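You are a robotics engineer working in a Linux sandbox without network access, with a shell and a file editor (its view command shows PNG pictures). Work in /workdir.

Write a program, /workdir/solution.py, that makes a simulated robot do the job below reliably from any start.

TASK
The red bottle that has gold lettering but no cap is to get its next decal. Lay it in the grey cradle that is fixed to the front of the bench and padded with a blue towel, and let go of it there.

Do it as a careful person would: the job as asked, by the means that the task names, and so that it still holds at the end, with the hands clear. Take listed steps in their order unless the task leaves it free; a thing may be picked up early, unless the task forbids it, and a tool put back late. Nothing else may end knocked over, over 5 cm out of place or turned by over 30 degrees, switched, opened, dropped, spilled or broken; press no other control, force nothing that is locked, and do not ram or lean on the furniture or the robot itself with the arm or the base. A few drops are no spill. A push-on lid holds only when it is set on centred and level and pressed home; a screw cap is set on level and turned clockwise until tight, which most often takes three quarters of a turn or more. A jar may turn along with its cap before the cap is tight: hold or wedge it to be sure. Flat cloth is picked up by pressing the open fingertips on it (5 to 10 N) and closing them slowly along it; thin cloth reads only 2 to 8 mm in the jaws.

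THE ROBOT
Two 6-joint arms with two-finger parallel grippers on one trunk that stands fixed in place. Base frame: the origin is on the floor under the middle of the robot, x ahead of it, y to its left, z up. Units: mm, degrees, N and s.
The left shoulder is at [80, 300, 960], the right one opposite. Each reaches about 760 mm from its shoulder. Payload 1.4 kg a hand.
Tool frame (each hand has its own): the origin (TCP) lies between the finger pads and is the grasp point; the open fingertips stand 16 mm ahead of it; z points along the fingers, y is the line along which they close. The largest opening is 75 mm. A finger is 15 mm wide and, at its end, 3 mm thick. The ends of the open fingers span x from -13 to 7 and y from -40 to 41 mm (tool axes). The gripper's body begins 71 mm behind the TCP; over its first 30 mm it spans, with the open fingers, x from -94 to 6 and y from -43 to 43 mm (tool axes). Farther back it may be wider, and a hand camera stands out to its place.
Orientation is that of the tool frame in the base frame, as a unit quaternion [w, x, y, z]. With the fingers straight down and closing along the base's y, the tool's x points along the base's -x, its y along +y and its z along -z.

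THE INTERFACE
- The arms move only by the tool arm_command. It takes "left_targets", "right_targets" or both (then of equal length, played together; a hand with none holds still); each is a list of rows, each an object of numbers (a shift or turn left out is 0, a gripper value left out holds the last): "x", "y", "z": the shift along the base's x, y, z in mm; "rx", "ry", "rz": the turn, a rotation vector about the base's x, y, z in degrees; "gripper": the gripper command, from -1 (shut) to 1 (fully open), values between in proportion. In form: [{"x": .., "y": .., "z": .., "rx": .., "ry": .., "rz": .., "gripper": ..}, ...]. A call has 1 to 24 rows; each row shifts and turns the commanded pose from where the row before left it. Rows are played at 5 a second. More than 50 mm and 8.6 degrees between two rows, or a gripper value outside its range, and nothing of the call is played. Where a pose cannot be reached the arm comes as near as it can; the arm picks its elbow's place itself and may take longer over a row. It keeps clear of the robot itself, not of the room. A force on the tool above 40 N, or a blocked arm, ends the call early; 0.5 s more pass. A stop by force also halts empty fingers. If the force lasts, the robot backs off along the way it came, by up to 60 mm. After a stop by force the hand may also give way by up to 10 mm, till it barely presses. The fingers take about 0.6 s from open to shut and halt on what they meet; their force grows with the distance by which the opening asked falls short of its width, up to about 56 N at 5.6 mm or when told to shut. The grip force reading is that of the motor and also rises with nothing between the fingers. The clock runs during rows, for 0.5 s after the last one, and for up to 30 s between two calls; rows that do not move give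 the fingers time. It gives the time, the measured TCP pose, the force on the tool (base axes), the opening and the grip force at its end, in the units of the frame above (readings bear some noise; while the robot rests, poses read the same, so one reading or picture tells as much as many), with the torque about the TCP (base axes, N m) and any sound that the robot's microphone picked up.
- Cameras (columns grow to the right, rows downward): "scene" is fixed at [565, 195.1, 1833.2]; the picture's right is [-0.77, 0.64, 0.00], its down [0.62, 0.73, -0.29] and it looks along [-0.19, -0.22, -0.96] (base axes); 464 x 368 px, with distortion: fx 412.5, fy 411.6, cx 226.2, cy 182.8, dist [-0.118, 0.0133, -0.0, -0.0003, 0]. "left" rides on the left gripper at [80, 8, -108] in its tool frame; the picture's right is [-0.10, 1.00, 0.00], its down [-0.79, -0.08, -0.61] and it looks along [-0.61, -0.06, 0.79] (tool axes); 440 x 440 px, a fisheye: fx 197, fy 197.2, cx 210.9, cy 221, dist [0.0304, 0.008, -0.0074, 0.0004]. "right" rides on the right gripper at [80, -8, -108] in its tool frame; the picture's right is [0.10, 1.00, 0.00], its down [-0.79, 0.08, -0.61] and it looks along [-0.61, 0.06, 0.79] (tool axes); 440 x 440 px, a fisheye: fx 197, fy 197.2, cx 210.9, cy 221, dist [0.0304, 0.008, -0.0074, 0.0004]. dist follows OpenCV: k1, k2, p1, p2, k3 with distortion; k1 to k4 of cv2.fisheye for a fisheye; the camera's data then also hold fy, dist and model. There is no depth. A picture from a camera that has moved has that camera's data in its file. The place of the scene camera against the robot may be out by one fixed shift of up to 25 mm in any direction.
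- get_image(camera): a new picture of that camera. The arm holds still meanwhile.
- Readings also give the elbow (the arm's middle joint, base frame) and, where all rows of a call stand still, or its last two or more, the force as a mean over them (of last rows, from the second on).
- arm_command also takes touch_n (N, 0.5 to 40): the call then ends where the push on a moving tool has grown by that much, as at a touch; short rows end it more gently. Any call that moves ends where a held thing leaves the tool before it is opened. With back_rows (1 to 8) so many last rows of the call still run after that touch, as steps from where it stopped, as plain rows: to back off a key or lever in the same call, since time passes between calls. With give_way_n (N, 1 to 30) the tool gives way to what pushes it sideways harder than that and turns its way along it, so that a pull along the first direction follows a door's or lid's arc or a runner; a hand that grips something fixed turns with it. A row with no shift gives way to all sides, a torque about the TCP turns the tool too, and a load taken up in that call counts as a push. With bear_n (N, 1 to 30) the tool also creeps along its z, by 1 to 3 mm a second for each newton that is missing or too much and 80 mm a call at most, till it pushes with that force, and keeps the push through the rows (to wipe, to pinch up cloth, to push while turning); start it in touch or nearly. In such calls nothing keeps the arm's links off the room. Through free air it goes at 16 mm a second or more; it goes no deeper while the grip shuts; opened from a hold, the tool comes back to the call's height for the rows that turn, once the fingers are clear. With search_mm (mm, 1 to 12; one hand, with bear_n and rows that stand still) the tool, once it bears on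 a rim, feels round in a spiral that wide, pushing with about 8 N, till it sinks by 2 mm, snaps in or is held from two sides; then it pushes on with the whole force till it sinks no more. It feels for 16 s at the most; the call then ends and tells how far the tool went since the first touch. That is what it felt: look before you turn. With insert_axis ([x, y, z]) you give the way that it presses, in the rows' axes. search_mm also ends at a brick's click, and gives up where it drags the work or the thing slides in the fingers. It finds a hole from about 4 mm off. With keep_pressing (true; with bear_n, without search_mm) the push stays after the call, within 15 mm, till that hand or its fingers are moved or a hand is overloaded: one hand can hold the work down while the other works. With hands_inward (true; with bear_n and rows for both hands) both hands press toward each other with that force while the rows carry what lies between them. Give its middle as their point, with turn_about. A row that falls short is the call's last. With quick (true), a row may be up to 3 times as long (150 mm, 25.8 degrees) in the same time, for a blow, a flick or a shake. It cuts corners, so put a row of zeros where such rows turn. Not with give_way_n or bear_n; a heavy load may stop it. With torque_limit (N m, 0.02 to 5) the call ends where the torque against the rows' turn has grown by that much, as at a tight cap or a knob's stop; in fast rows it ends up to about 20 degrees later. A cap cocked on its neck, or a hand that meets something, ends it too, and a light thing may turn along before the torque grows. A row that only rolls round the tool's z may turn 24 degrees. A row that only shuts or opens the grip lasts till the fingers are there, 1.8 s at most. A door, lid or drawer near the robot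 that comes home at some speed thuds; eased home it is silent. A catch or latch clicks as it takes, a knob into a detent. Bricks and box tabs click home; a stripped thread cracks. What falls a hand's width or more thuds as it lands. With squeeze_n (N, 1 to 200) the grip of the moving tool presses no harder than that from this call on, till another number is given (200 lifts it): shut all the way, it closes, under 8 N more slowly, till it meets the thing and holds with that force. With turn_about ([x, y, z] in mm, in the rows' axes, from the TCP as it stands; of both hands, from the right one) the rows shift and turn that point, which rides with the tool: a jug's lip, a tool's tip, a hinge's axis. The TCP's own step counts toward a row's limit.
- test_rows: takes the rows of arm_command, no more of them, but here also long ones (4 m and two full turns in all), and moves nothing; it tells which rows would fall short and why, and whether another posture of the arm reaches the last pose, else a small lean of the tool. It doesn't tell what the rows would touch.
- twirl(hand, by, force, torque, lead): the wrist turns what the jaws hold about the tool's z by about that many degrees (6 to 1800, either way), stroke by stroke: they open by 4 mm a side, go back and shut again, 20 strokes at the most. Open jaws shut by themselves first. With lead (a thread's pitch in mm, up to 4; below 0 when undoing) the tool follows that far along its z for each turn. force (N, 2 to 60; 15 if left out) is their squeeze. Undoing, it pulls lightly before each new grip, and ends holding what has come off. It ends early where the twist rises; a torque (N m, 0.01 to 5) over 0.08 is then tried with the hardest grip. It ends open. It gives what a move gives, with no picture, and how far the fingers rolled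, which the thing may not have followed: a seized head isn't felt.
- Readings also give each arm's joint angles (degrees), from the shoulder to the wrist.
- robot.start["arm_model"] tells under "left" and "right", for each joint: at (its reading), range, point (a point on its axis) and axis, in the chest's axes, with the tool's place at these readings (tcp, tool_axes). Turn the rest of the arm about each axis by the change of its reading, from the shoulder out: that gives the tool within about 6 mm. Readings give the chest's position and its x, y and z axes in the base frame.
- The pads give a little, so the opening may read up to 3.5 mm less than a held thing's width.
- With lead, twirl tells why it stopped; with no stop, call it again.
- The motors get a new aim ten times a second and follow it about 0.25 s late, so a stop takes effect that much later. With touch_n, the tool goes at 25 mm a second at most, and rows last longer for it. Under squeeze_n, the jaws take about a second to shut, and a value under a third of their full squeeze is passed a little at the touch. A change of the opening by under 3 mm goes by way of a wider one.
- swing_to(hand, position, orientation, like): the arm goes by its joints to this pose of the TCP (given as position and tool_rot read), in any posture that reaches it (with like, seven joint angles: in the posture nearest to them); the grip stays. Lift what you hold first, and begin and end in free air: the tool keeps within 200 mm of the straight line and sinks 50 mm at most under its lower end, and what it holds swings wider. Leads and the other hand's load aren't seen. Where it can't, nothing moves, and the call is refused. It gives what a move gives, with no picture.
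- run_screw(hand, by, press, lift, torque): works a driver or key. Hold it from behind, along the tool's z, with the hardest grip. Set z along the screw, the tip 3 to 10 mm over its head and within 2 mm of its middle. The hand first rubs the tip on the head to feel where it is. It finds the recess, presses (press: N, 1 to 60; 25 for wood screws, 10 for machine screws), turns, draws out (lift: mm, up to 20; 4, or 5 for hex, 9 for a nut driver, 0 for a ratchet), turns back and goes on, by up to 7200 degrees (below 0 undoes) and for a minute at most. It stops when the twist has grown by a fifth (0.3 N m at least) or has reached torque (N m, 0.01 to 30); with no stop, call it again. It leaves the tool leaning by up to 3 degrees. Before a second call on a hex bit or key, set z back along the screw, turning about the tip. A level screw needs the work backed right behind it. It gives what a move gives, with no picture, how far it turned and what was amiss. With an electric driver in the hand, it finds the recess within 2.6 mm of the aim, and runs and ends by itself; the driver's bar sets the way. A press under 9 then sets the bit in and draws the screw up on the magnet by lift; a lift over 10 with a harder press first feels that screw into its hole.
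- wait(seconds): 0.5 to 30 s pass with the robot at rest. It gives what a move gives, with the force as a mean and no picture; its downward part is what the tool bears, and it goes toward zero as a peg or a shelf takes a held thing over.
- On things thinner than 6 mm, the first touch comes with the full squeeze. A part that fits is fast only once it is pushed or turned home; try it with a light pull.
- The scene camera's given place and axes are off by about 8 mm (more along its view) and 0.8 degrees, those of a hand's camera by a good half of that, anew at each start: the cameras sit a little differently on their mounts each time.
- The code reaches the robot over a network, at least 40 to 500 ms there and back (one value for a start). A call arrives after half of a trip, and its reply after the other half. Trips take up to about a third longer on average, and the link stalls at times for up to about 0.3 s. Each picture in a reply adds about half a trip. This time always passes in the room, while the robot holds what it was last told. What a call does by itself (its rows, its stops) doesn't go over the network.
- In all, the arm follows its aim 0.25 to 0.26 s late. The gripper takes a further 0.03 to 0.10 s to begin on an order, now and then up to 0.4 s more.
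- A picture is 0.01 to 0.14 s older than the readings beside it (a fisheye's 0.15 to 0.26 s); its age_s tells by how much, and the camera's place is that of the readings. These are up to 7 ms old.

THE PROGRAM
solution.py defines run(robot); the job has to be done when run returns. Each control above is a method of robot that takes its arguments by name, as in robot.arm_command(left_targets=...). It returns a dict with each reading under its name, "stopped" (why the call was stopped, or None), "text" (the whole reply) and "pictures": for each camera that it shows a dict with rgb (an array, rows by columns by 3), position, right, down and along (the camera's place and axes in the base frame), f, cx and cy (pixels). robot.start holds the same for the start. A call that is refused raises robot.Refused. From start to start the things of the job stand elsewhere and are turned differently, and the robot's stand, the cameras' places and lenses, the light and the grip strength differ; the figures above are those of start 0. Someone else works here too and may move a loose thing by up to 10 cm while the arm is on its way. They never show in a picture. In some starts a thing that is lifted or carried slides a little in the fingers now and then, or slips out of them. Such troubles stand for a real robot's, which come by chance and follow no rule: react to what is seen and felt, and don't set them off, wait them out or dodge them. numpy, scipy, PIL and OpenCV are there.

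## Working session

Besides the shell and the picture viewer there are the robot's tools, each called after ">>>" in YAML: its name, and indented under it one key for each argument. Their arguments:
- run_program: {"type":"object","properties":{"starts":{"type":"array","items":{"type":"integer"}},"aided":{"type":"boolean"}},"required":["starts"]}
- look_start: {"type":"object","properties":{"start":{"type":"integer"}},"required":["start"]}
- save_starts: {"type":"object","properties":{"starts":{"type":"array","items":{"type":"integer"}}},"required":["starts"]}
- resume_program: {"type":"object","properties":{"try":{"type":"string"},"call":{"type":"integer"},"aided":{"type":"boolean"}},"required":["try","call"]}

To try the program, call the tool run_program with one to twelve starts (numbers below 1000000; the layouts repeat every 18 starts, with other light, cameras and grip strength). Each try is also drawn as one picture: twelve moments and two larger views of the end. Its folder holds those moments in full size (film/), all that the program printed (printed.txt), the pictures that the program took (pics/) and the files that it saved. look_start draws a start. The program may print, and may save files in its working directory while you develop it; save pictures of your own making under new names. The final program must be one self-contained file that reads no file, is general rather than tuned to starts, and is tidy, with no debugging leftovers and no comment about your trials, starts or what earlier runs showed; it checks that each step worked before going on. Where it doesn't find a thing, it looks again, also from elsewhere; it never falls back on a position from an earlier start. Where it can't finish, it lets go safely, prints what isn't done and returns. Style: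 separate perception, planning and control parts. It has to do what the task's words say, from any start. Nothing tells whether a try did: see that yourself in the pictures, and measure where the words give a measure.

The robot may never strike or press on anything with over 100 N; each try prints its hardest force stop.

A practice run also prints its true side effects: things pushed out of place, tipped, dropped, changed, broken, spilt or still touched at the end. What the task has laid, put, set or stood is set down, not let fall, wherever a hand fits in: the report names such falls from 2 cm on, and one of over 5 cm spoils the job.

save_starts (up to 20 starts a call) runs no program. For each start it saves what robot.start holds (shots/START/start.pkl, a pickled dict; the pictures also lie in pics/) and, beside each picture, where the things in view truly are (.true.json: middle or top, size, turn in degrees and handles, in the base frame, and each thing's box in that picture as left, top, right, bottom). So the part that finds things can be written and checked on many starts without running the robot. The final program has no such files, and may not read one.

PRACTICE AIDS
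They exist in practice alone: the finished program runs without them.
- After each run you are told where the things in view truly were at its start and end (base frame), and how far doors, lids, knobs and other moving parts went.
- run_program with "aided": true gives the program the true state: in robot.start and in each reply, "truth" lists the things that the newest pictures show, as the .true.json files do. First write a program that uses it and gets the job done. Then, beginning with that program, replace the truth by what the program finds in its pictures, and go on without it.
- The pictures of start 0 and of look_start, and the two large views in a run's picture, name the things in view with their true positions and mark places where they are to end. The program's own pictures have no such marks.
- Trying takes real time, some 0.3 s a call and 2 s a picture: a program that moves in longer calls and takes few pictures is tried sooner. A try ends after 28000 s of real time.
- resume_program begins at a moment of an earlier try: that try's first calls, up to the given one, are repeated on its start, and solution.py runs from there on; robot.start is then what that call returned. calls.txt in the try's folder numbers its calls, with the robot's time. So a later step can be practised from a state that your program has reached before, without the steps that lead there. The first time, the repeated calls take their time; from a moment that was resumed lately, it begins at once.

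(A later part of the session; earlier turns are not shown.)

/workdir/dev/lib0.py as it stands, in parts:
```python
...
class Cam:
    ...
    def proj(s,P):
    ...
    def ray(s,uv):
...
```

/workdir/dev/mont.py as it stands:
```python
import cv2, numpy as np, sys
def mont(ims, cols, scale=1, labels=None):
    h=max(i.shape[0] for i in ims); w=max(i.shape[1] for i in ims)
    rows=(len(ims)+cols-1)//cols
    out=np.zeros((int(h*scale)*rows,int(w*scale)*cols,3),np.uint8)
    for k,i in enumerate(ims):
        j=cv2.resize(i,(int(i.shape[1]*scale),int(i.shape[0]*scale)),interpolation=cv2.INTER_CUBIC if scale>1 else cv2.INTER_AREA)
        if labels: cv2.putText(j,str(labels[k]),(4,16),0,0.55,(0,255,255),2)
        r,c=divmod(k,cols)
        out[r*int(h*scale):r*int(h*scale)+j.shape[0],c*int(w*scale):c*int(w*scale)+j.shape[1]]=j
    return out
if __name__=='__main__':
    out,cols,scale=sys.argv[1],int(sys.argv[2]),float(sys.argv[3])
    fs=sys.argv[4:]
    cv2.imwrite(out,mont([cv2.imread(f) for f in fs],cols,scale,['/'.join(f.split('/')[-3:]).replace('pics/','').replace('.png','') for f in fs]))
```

```bash
cd /workdir; d=runs/002_start0; ls $d $d/pics; head -40 $d/printed.txt; cat $d/calls.txt | cut -c1-150| head; python3 dev/mont.py dev/m1.png 2 2 $(ls $d/pics/*left.png | sed -n 2,5p);python3 dev/mont.py dev/m2.png 2 2 $(ls $d/pics/*left.png | sed -n 6,9p);python3 dev/mont.py dev/m3.png 2 2 $(ls $d/pics/*right.png | tail -4)
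```

```text
runs/002_start0:
calls.txt
film
film.png
log_left.pkl
log_right.pkl
pics
printed.txt
solution.py

runs/002_start0/pics:
000_left.json
000_left.png
000_right.json
000_right.png
000_scene.json
000_scene.png
004_left.json
004_left.png
006_left.json
006_left.png
008_left.json
008_left.png
011_left.json
011_left.png
014_left.json
014_left.png
017_left.json
017_left.png
020_left.json
020_left.png
022_left.json
022_left.png
023_scene.json
023_scene.png
028_right.json
028_right.png
030_right.json
030_right.png
032_right.json
032_right.png
035_right.json
035_right.png
<class 'list'> [{'name': 'decorated bottle', 'centre': [582.0, 205.0, 982.0], 'size': [82.0, 82.0, 204.0], 'yaw': -18.0, 'tilt': 0, 'foot_top_z': [880.0, 1084.0]}, {'name': 'bottle cradle', 'top': [475.0, -106.0, 912.0], 'size': [90.0, 220.0], 'yaw': -90.0}, {'name': 'gold stripe decal', 'centre': [391.0, -292.0, 
 t 1.7 p [ 299.1  298.9 1015.3] err [-0.9 -1.1 -4.7] [-0.3  1.1 -0.1] F [-2.6, -1.0, -3.4] M [-0.05, -0.03, 0.03] w 74.7 0.1 q [0.1, -0.7, 0.0, 96.7, 80.1, 89.7, 0.0] None
clock: 1.7
left_position: [299.1, 298.9, 1015.3]
left_tool_rot: [0.034, 0.001, 0.999, -0.003]
left_wrist_force: [-2.6, -1.0, -3.4]
left_moment: [-0.05, -0.03, 0.03]
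left_gripper_width: 74.7
left_gripper_force: 0.1
left_joint angles: [0.1, -0.7, 0.0, 96.7, 80.1, 89.7, 0.0]
left_elbow: [78.5, 300.6, 1222.9]
right_position: [306.9, -302.4, 884.4]
right_tool_rot: [0.003, 0.0, 1.0, -0.003]
right_wrist_force: [-0.8, -0.7, 0.2]
right_moment: [-0.02, 0.0, 0.01]
right_gripper_width: 75.0
right_gripper_force: 0.1
right_joint angles: [-0.3, 7.9, 0.0, 118.3, 53.5, 90.3, -0.3]
right_elbow: [117.4, -302.9, 1220.1]
left joints allow a turn about the tool's z of: [120.0, -120.0]
chest position: [0.1, 0.1, 960.0]
chest axes: [[1.0, 0.0, 0.0], [0.0, 1.0, 0.0], [0.0, 0.0, 1.0]] []
side t 5.3 p [ 429.9  225.8 1094.2] err [-0.1  0.8  4.2] [-0.3 -0.2  0.2] F [1.6, 0.5, 2.5] M [-0.02, 0.12, -0.01] w 74.7 0.0 q [12.3, -28.0, 0.0, 135.1, -7.3, 92.4, 0.7] None
side t 7.5 p [ 507.8  214.1 1099.2] err [-2.2 -0.9 -0.8] [ 0.   0.2 -0.1] F [-5.3, 1.2, -1.4] M [-0.04, 0.0, -0.06] w 74.7 0.0 q [11.3, -9.8, 0.0, 131.0, -30.8, 91.3, 0.1] None
side t 9.7 p [ 481.9  215.5 1039.5] err [ 1.9  0.5 -0.5] [0.1 0.1 0.1] F [1.7, -0.7, -3.5] M [-0.04, -0.08, 0.08] w 74.7 0.2 q [12.1, -11.2, 0.0, 132.1, -15.7, 92.2, 0.4] None
side t 12.3 p [ 538.3  208.7 1133.8] err [-1.7 -1.3  3.8] [ 0.2 -0.4 -0. ] F [-8.3, 2.1, -7.0] M [-0.02, -0.06, -0.01] w 74.7 0.0 q [11.1, 18.3, 0.0, 59.5, 51.7, 91.0, 0.5] None
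taken
 t 15.0 p [ 420.4  101.2 1126.7] err [ 0.4  1.2 -3.3] [0.4 0.7 0.3] F [3.9, -1.5, 4.1] M [0.03, 0.06, -0.02] w 74.7 0.1 q [28.6, 0.9, 0.0, 81.2, 48.8, 89.2, -0.7] None
 t 17.1 p [ 438.9  -56.8 1063. ] err [-1.1  3.2  3. ] [-0.6 -0.4 -0.3] F [-6.8, 6.8, -5.3] M [-0.1, -0.07, -0.06] w 74.7 0.0 q [43.8, 25.9, 0.0, 63.0, 45.4, 92.5, 2.6] None
 t 19.6 p [ 520.2 -107.  1047. ] err [ 0.2 -1.   7. ] [-0.7 -0.9 -0.3] F [-3.7, 3.4, -0.3] M [-0.04, -0.06, -0.11] w 74.7 0.0 q [43.7, 56.0, 0.0, 18.0, 55.6, 100.3, 8.6] None
 t 22.9 p [ 478.6  -60.9 1024. ] err [-1.4 -0.9  4. ] [-0.  -0.5  0.3] F [-11.3, 6.6, -5.8] M [0.0, -0.1, 0.08] w 74.7 0.1 q [34.4, 45.5, 0.0, 38.0, 61.1, 60.0, -35.7] None
 t 25.2 p [481.3 -21.7 982.2] err [ 1.3 -1.7 -7.8] [0.7 0.8 0.1] F [8.0, -3.8, 0.0] M [0.09, -0.03, 0.1] w 74.7 0.1 q [25.0, 30.1, 0.0, 83.4, 20.8, 38.5, -36.5] None
 t 29.2 p [ 401.8   98.4 1093.1] err [ 1.8 -1.6 -6.9] [ 0.3  0.5 -0.2] F [1.1, 0.8, -3.2] M [-0.06, -0.06, -0.07] w 74.7 0.2 q [27.9, 0.1, 0.0, 87.1, 49.0, 81.3, -8.8] None
 t 31.2 p [ 299.6 -301.6 1025.7] err [-0.4 -1.6 -4.3] [-0.2  0.7 -0. ] F [-0.6, -0.3, -1.8] M [-0.03, -0.05, 0.05] w 75.0 0.1 q [-0.3, -5.2, 0.0, 98.2, 77.6, 90.1, -0.2] None
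 t 33.7 p [ 437.3 -134.  1059.7] err [-2.7 -4.  -0.3] [-0.1  0.5  0.2] F [-0.5, -1.1, -0.6] M [-0.04, 0.12, 0.06] w 75.0 0.0 q [26.5, 6.5, 0.0, 85.4, 49.7, 100.3, 12.8] None
 t 36.1 p [ 480.1 -108.  1024.6] err [ 0.1 -2.   4.6] [-0.   0.1  0.3] F [1.5, 0.5, 3.4] M [-0.04, 0.09, 0.08] w 75.0 0.0 q [32.7, 5.1, 0.0, 106.7, 12.6, 117.6, 17.6] None
 t 38.4 p [ 383.3 -105.1 1011.4] err [3.3 0.9 1.4] [ 0.2 -0.   0.3] F [5.1, 3.4, 1.3] M [-0.02, 0.0, 0.13] w 75.0 0.0 q [43.9, -10.4, 0.0, 123.4, 15.5, 126.6, 25.7] None
 t 41.3 p [ 557.9 -106.  1064.2] err [-2.1  0.   4.2] [ 0.3 -0.2 -0.2] F [-7.6, -3.7, -5.3] M [0.06, -0.14, -0.11] w 75.0 0.1 q [23.4, 31.5, 0.0, 53.7, 50.2, 99.4, 9.8] None
1 1.7 s arm_command
2 5.3 s arm_command
3 5.7 s get_image
4 7.5 s arm_command
5 7.9 s get_image
6 9.7 s arm_command
7 10.1 s get_image
8 12.3 s arm_command
9 12.7 s get_image
10 15.0 s arm_command
```

View /workdir/dev/m1.png

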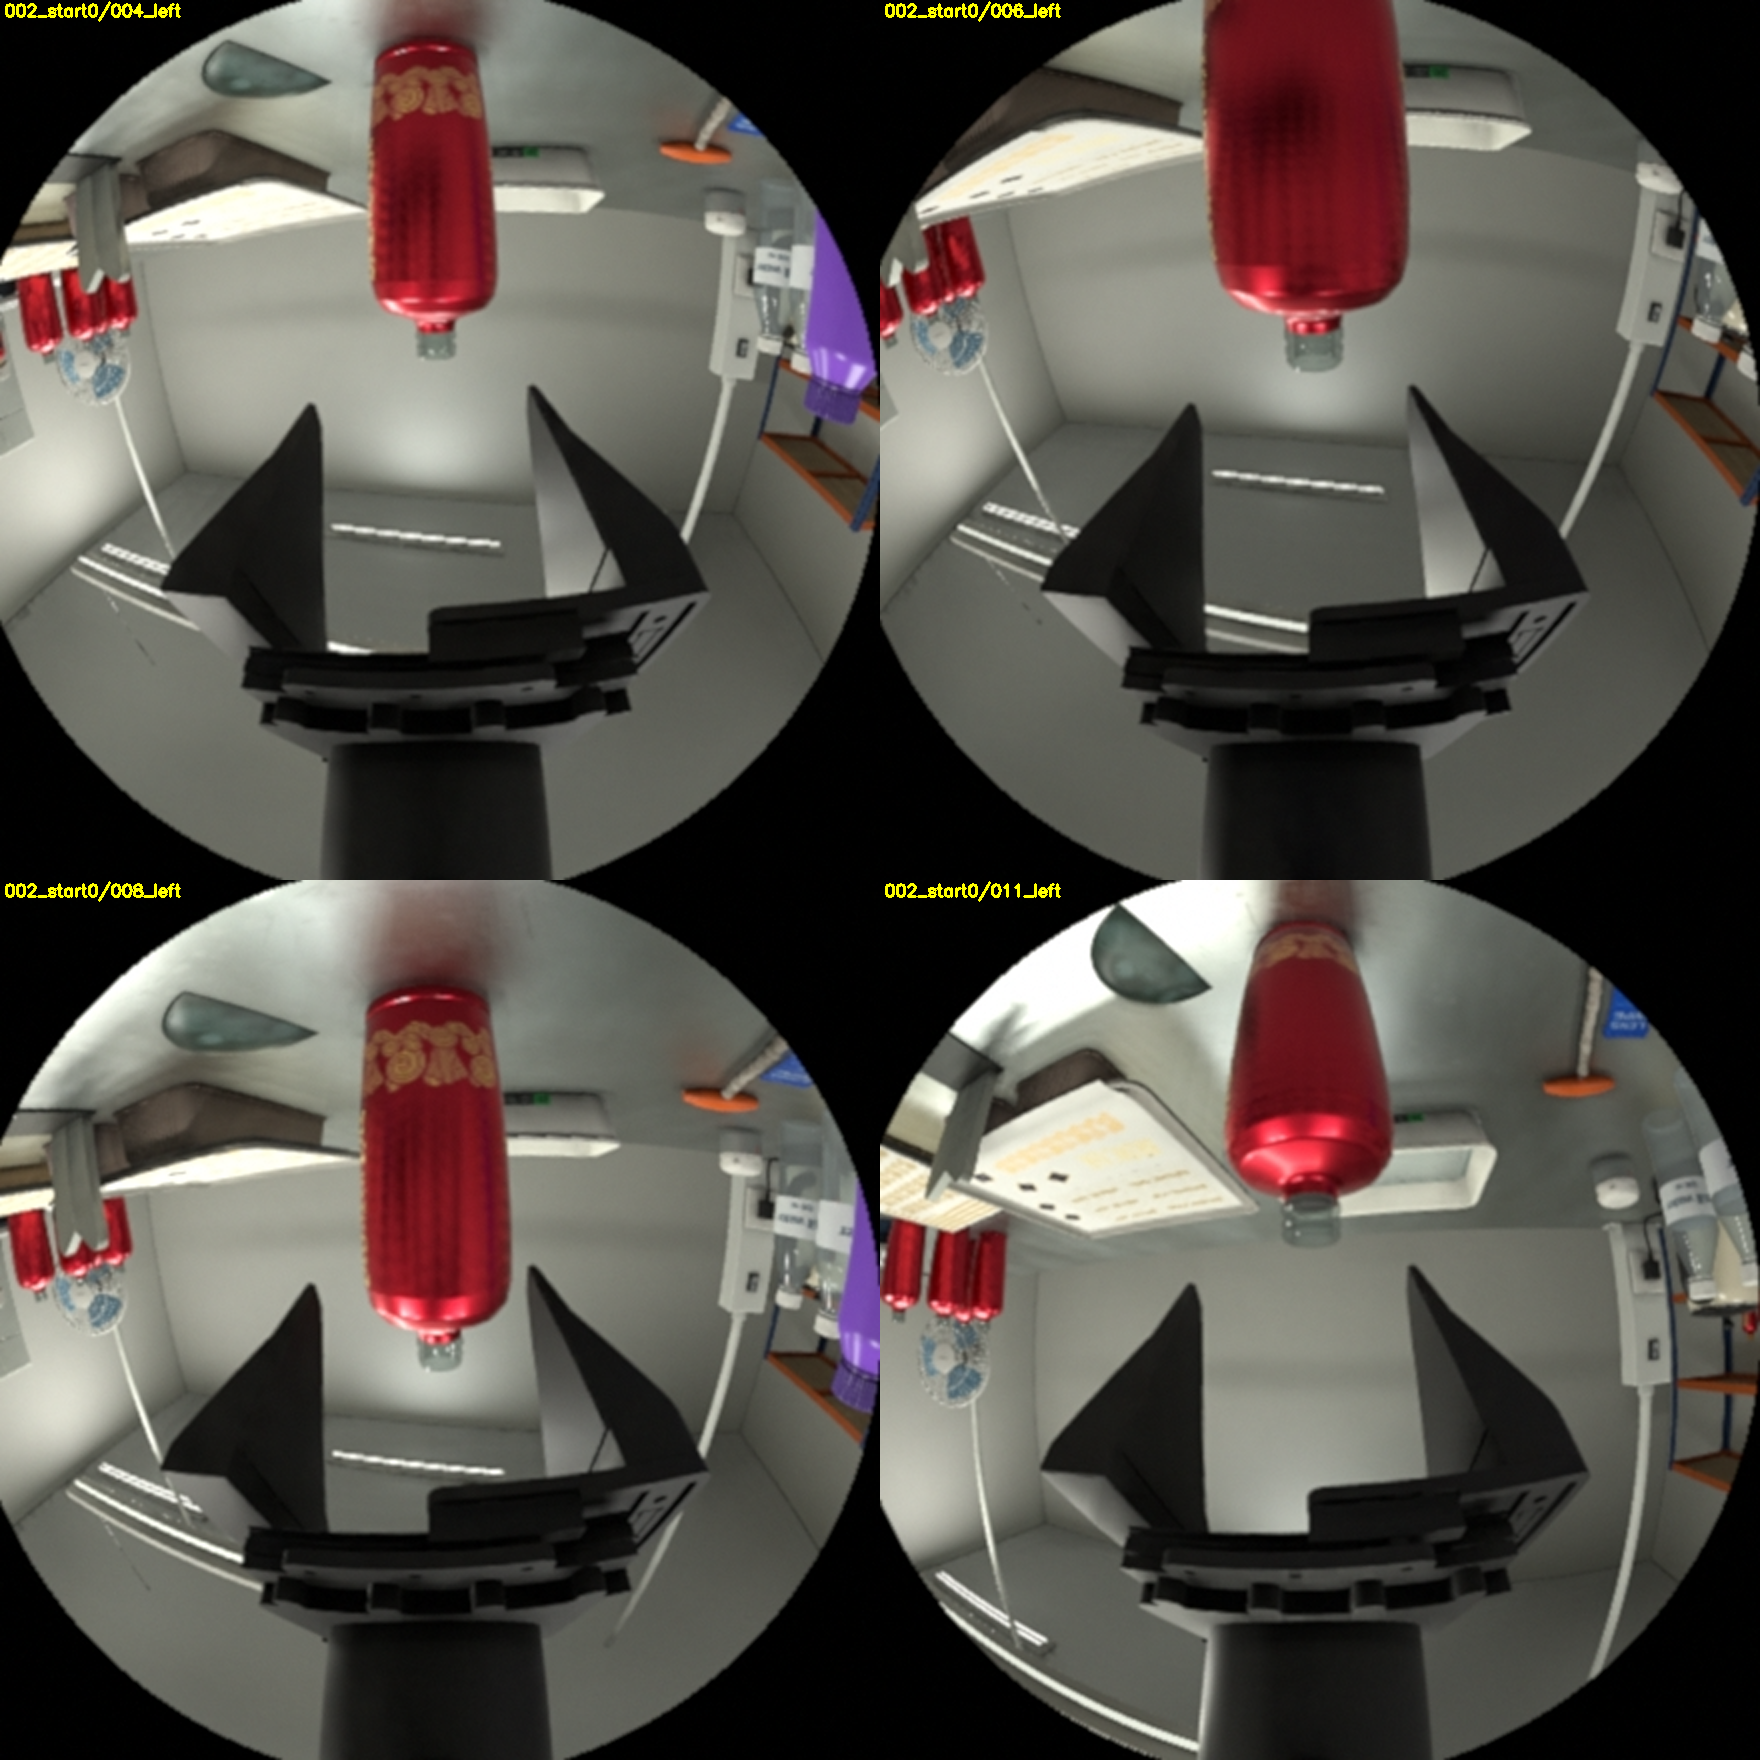

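View /workdir/dev/m2.png

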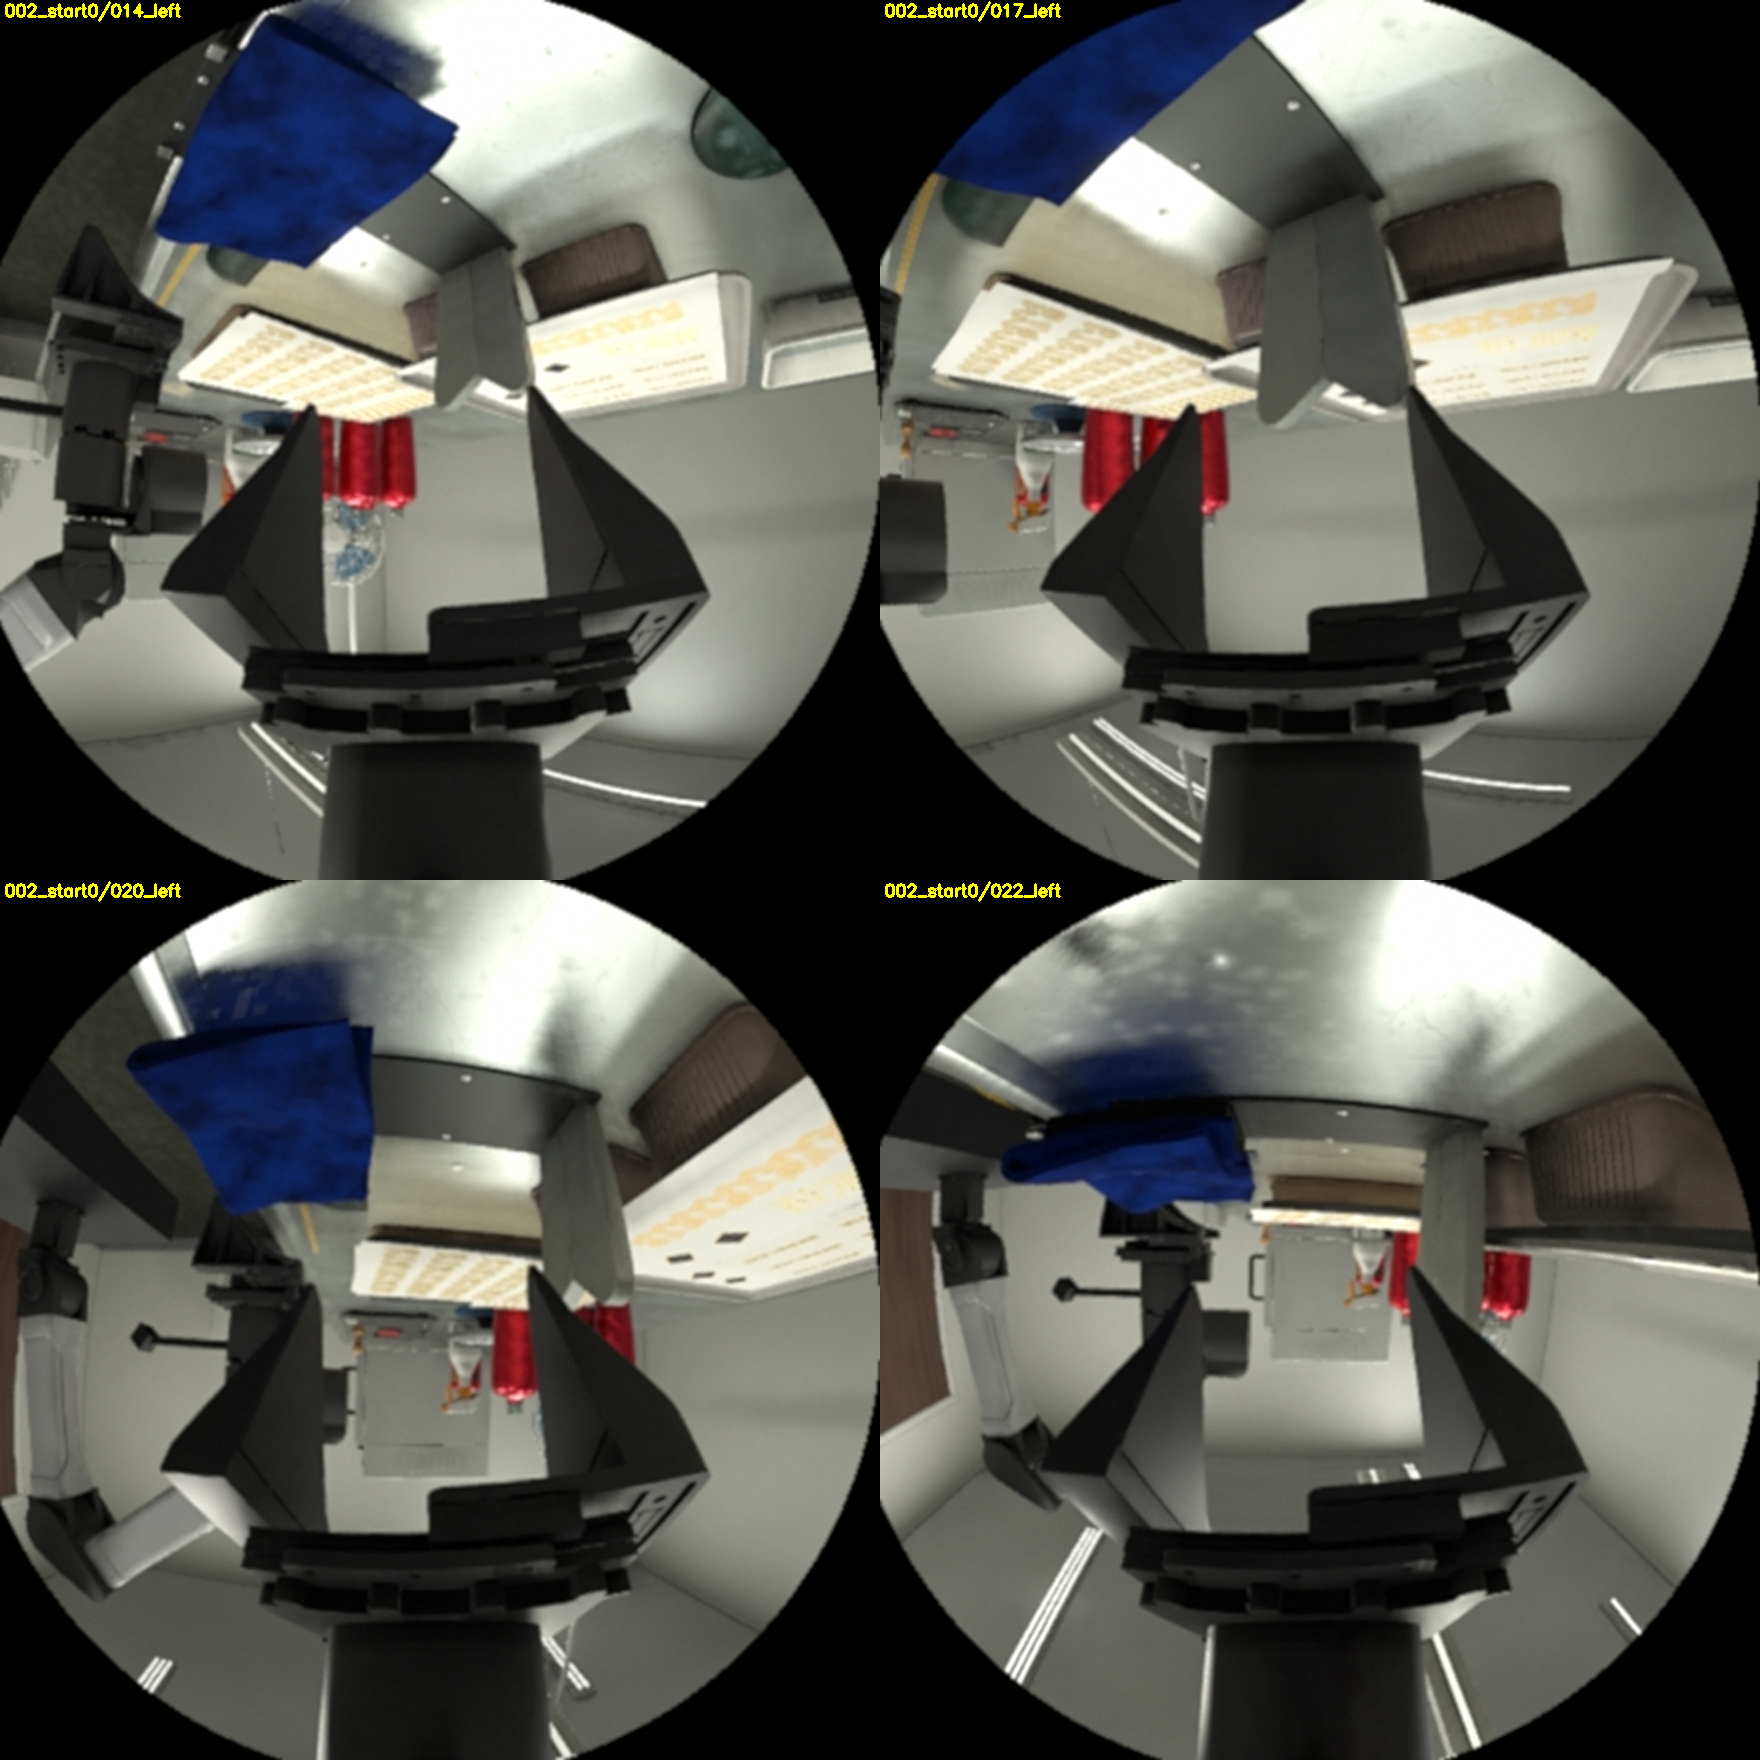

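View /workdir/dev/m3.png

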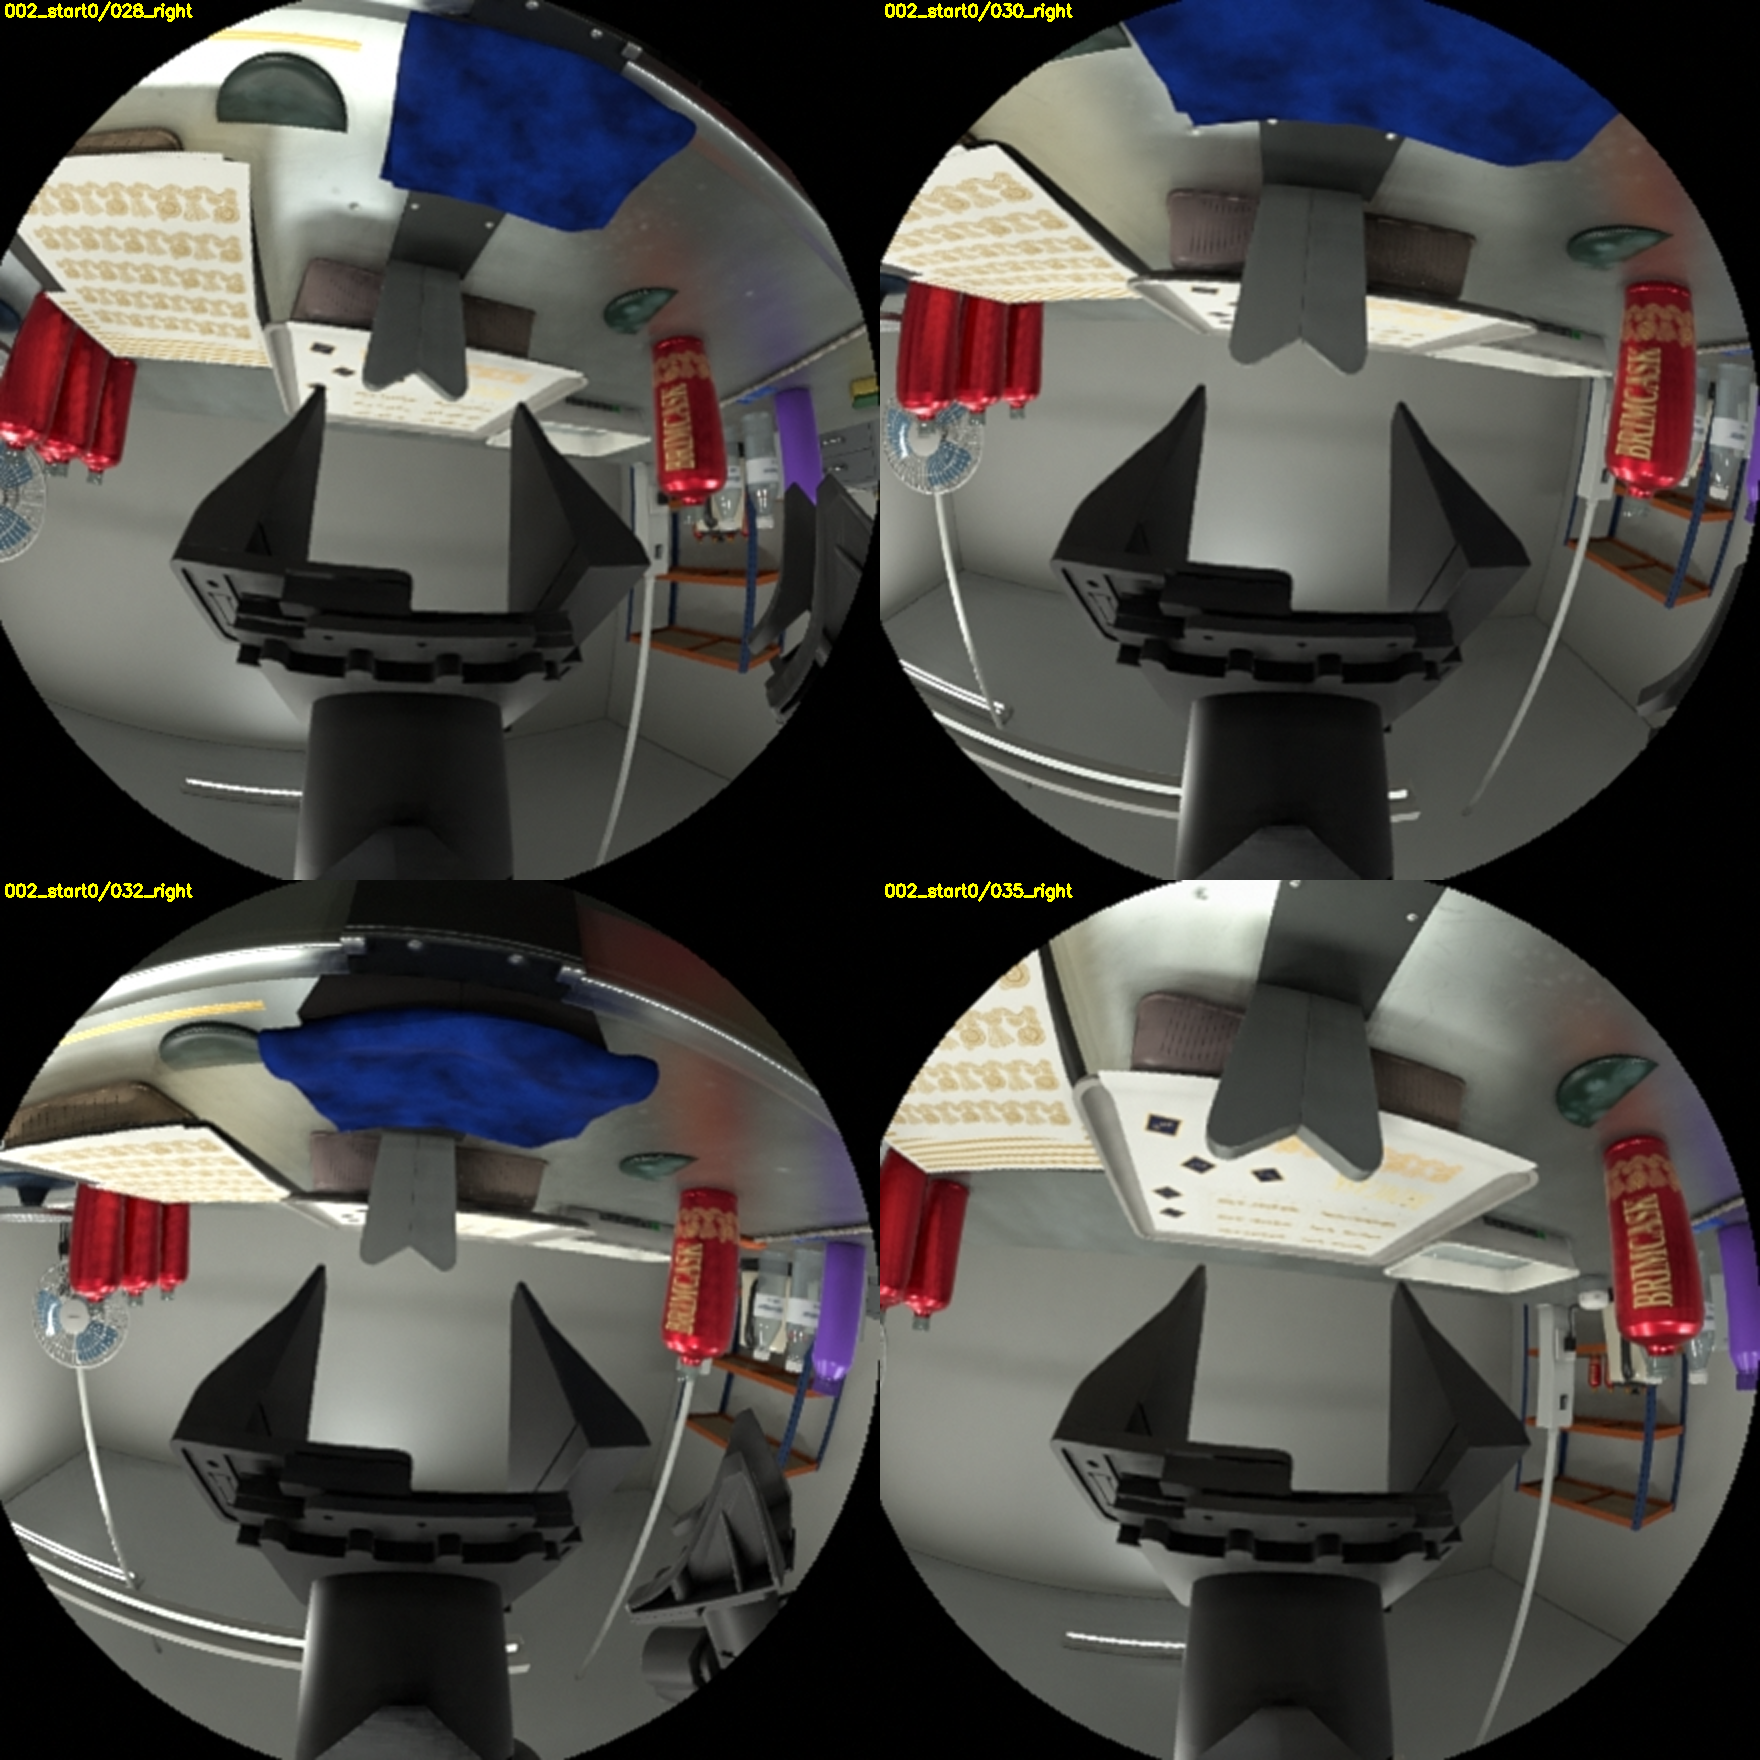

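```bash
cd /workdir; cat > dev/util.py <<'E'
import sys,json; sys.path.insert(0,'/workdir/dev')
from lib0 import *
from mont import mont
def loadd(f):
    d=json.load(open(f.replace('.png','')+'.json')); d['rgb']=cv2.imread(f.replace('.png','')+'.png')[:,:,::-1].copy(); return d
def load(f): return Cam(loadd(f))
def tri(obs):
    A=np.zeros((3,3));b=np.zeros(3)
    for c,uv in obs:
        d=c.ray(uv)[0]; M=np.eye(3)-np.outer(d,d); A+=M; b+=M@c.p
    X=np.linalg.solve(A,b); return X.round(1),[np.round(c.proj(X)[0]-uv,1) for c,uv in obs]
E
python3 - <<'E'
import sys; sys.path.insert(0,'dev')
from util import *
d='runs/002_start0/pics/'
R=[load(d+n+'_right') for n in ('028','030','032','035')]
off=[(0,0),(880,0),(0,880),(880,880)]
def o(C,pts): return [(c,(np.array(p)-f+.5)/2-.5) for c,p,f in zip(C,pts,off) if p]
print('V',tri(o(R,[(416,368),(1302,339),(410,1245),(1298,1123)])))
print('earR',tri(o(R,[(372,386),(1245,363),(371,1265),(1222,1146)])))
print('earL',tri(o(R,[(456,398),(1351,373),(446,1272),(1364,1172)])))
print('footR',tri(o(R,[(386,260),(1260,184),None,(1253,983)])))
print('footL',tri(o(R,[(461,277),(1362,196),None,(1370,1005)])))
print('screwR',tri(o(R,[(415,207),(1272,121),None,(1295,883)])))
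print('screwL',tri(o(R,[(488,225),(1391,136),None,(1412,917)])))
L=[load(d+n+'_left') for n in ('014','017','020','022')]
print('V',tri(o(L,[(480,374),(1322,374),(572,1293),None])))
print('screwR',tri(o(L,[(386,237),(1195,166),(446,1136),(1329,1141)])))
print('screwL',tri(o(L,[(445,200),(1293,105),(466,1078),(1342,1113)])))
# bottle profile
import matplotlib; matplotlib.use('Agg'); import matplotlib.pyplot as plt
E
python3 - <<'E'
import sys; sys.path.insert(0,'dev')
from util import *
d='runs/002_start0/pics/'
ims=[]
for n in ('004_left','006_left','008_left','011_left','030_right'):
    c=load(d+n); B=np.array([582,205,0.]); v=B-c.p; v[2]=0; D=np.linalg.norm(v); v/=D; s=np.array([v[1],-v[0],0])
    u,z=np.meshgrid(np.arange(-60,60,.25),np.arange(1110,860,-.25))
    P=B+ (u*np.sqrt(1-(u/D)**2))[...,None]*s-(u*u/D)[...,None]*v+z[...,None]*[0,0,1]
    uv=c.proj(P.reshape(-1,3)).reshape(*u.shape,2).astype(np.float32)
    im=cv2.remap(c.rgb[:,:,::-1],uv[...,0],uv[...,1],cv2.INTER_CUBIC)
    f=im.astype(float); red=(f[...,2]-f[...,0])
    out=[]
    for zz in range(880,1080,10):
        r=red[int((1110-zz)*4)]; k=np.where(r>45)[0]
        if len(k): out.append((zz,float((k[-1]-k[0])/4),float((k[-1]+k[0])/8-60)))
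    print(n,out)
    for zz in range(880,1101,20): cv2.line(im,(0,(1110-zz)*4),(30,(1110-zz)*4),(0,255,0)); cv2.putText(im,str(zz),(0,(1110-zz)*4-2),0,.4,(0,255,0))
    ims.append(im)
cv2.imwrite('dev/m1.png',mont(ims,5,.75))
E
```

```text
V (array([ 573.9, -109.3,  977.1]), [array([0. , 1.5]), array([-1.3, -1.9]), array([-0.3,  0.3]), array([ 2. , -0.4])])
earR (array([ 574.2, -140.2,  995.1]), [array([0., 1.]), array([-0.9, -0.6]), array([-0.4, -0.2]), array([ 2. , -0.3])])
earL (array([574. , -78.2, 995.6]), [array([-0.5,  1.2]), array([-0.4, -0.5]), array([-0.3, -0.5]), array([ 2. , -0.5])])
footR (array([ 574.4, -142.1,  882.3]), [array([-0.4,  0.6]), array([-0.4, -0.6]), array([ 0.9, -0.2])])
footL (array([566.8, -79.3, 888.5]), [array([-0.2, -0.1]), array([0.6, 0.3]), array([-0.5, -0.2])])
screwR (array([ 509. , -133.7,  882.5]), [array([-0.7,  0.7]), array([-0.3, -0.9]), array([ 1.2, -0.2])])
screwL (array([509.3, -78.6, 881.9]), [array([0. , 0.9]), array([-1. , -1.3]), array([0.9, 0.1])])
V (array([ 569.7, -124.6, 1006.3]), [array([-1.3,  2.7]), array([ 2.5, -1.8]), array([-0.6, -1.7])])
screwR (array([ 513.1, -155.2,  893.4]), [array([-0.8,  0.5]), array([ 1.4, -3.4]), array([-0.8,  2.3]), array([ 1.6, -0.4])])
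screwL (array([513.9, -95.1, 893.6]), [array([-0.4, -0.2]), array([ 0.9, -2.4]), array([-1.4,  2. ]), array([ 2.7, -0. ])])
004_left [(890, 46.0, -8.5), (900, 62.0, -9.5), (910, 62.25, -9.625), (920, 65.75, -8.375), (930, 68.0, -8.25), (940, 70.75, -7.625), (950, 71.75, -7.875), (960, 74.75, -6.875), (970, 76.75, -6.375), (980, 78.5, -6.0), (990, 79.25, -5.125), (1000, 80.25, -4.625), (1010, 81.5, -3.75), (1020, 82.0, -3.5), (1030, 83.0, -3.0), (1040, 83.5, -2.5), (1050, 83.5, -2.0), (1060, 81.75, -2.125), (1070, 75.25, -1.625)]
006_left [(940, 59.25, -2.625), (950, 73.75, -7.625), (960, 76.25, -6.875), (970, 77.25, -6.625), (980, 79.25, -6.125), (990, 81.25, -5.625), (1000, 82.5, -4.75), (1010, 83.5, -4.25), (1020, 84.25, -3.875), (1030, 84.75, -3.625), (1040, 85.5, -3.0), (1050, 85.5, -2.75), (1060, 82.25, -2.375), (1070, 73.25, -1.875)]
008_left [(890, 48.25, -3.125), (900, 64.25, -4.375), (910, 63.5, -4.25), (920, 67.75, -3.375), (930, 69.5, -3.25), (940, 72.0, -2.5), (950, 73.75, -2.625), (960, 77.0, -1.5), (970, 78.0, -1.0), (980, 79.75, -0.625), (990, 80.25, -0.125), (1000, 81.5, 0.5), (1010, 82.75, 1.125), (1020, 83.5, 1.5), (1030, 84.25, 2.125), (1040, 84.5, 2.75), (1050, 85.0, 3.25), (1060, 84.0, 3.25), (1070, 78.75, 3.875)]
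011_left [(880, 33.75, -10.375), (890, 42.5, -10.0), (900, 48.0, -10.75), (910, 55.5, -9.0), (920, 60.5, -10.0), (930, 61.5, -10.0), (940, 62.0, -9.5), (950, 62.75, -10.125), (960, 63.75, -10.375), (970, 66.0, -9.75), (980, 71.75, -7.125), (990, 73.5, -6.25), (1000, 75.25, -5.375), (1010, 77.5, -4.5), (1020, 79.0, -3.75), (1030, 80.25, -3.375), (1040, 81.5, -2.75), (1050, 80.75, -2.875), (1060, 75.5, -3.5), (1070, 60.0, -3.75)]
030_right [(880, 57.0, 7.75), (890, 58.75, 8.125), (900, 61.0, 7.75), (910, 64.0, 7.75), (920, 67.0, 8.25), (930, 69.0, 8.0), (940, 70.5, 8.5), (950, 71.25, 8.875), (960, 73.25, 9.125), (970, 74.5, 9.0), (980, 74.75, 8.875), (990, 75.25, 8.875), (1000, 76.25, 8.875), (1010, 76.75, 8.875), (1020, 76.75, 8.625), (1030, 77.0, 8.5), (1040, 73.5, 8.5), (1050, 60.5, 8.0), (1060, 38.0, 13.5), (1070, 54.5, -32.75)]Traceback (most recent call last):
  File "<stdin>", line 19, in <module>
ModuleNotFoundError: No module named 'matplotlib'
```

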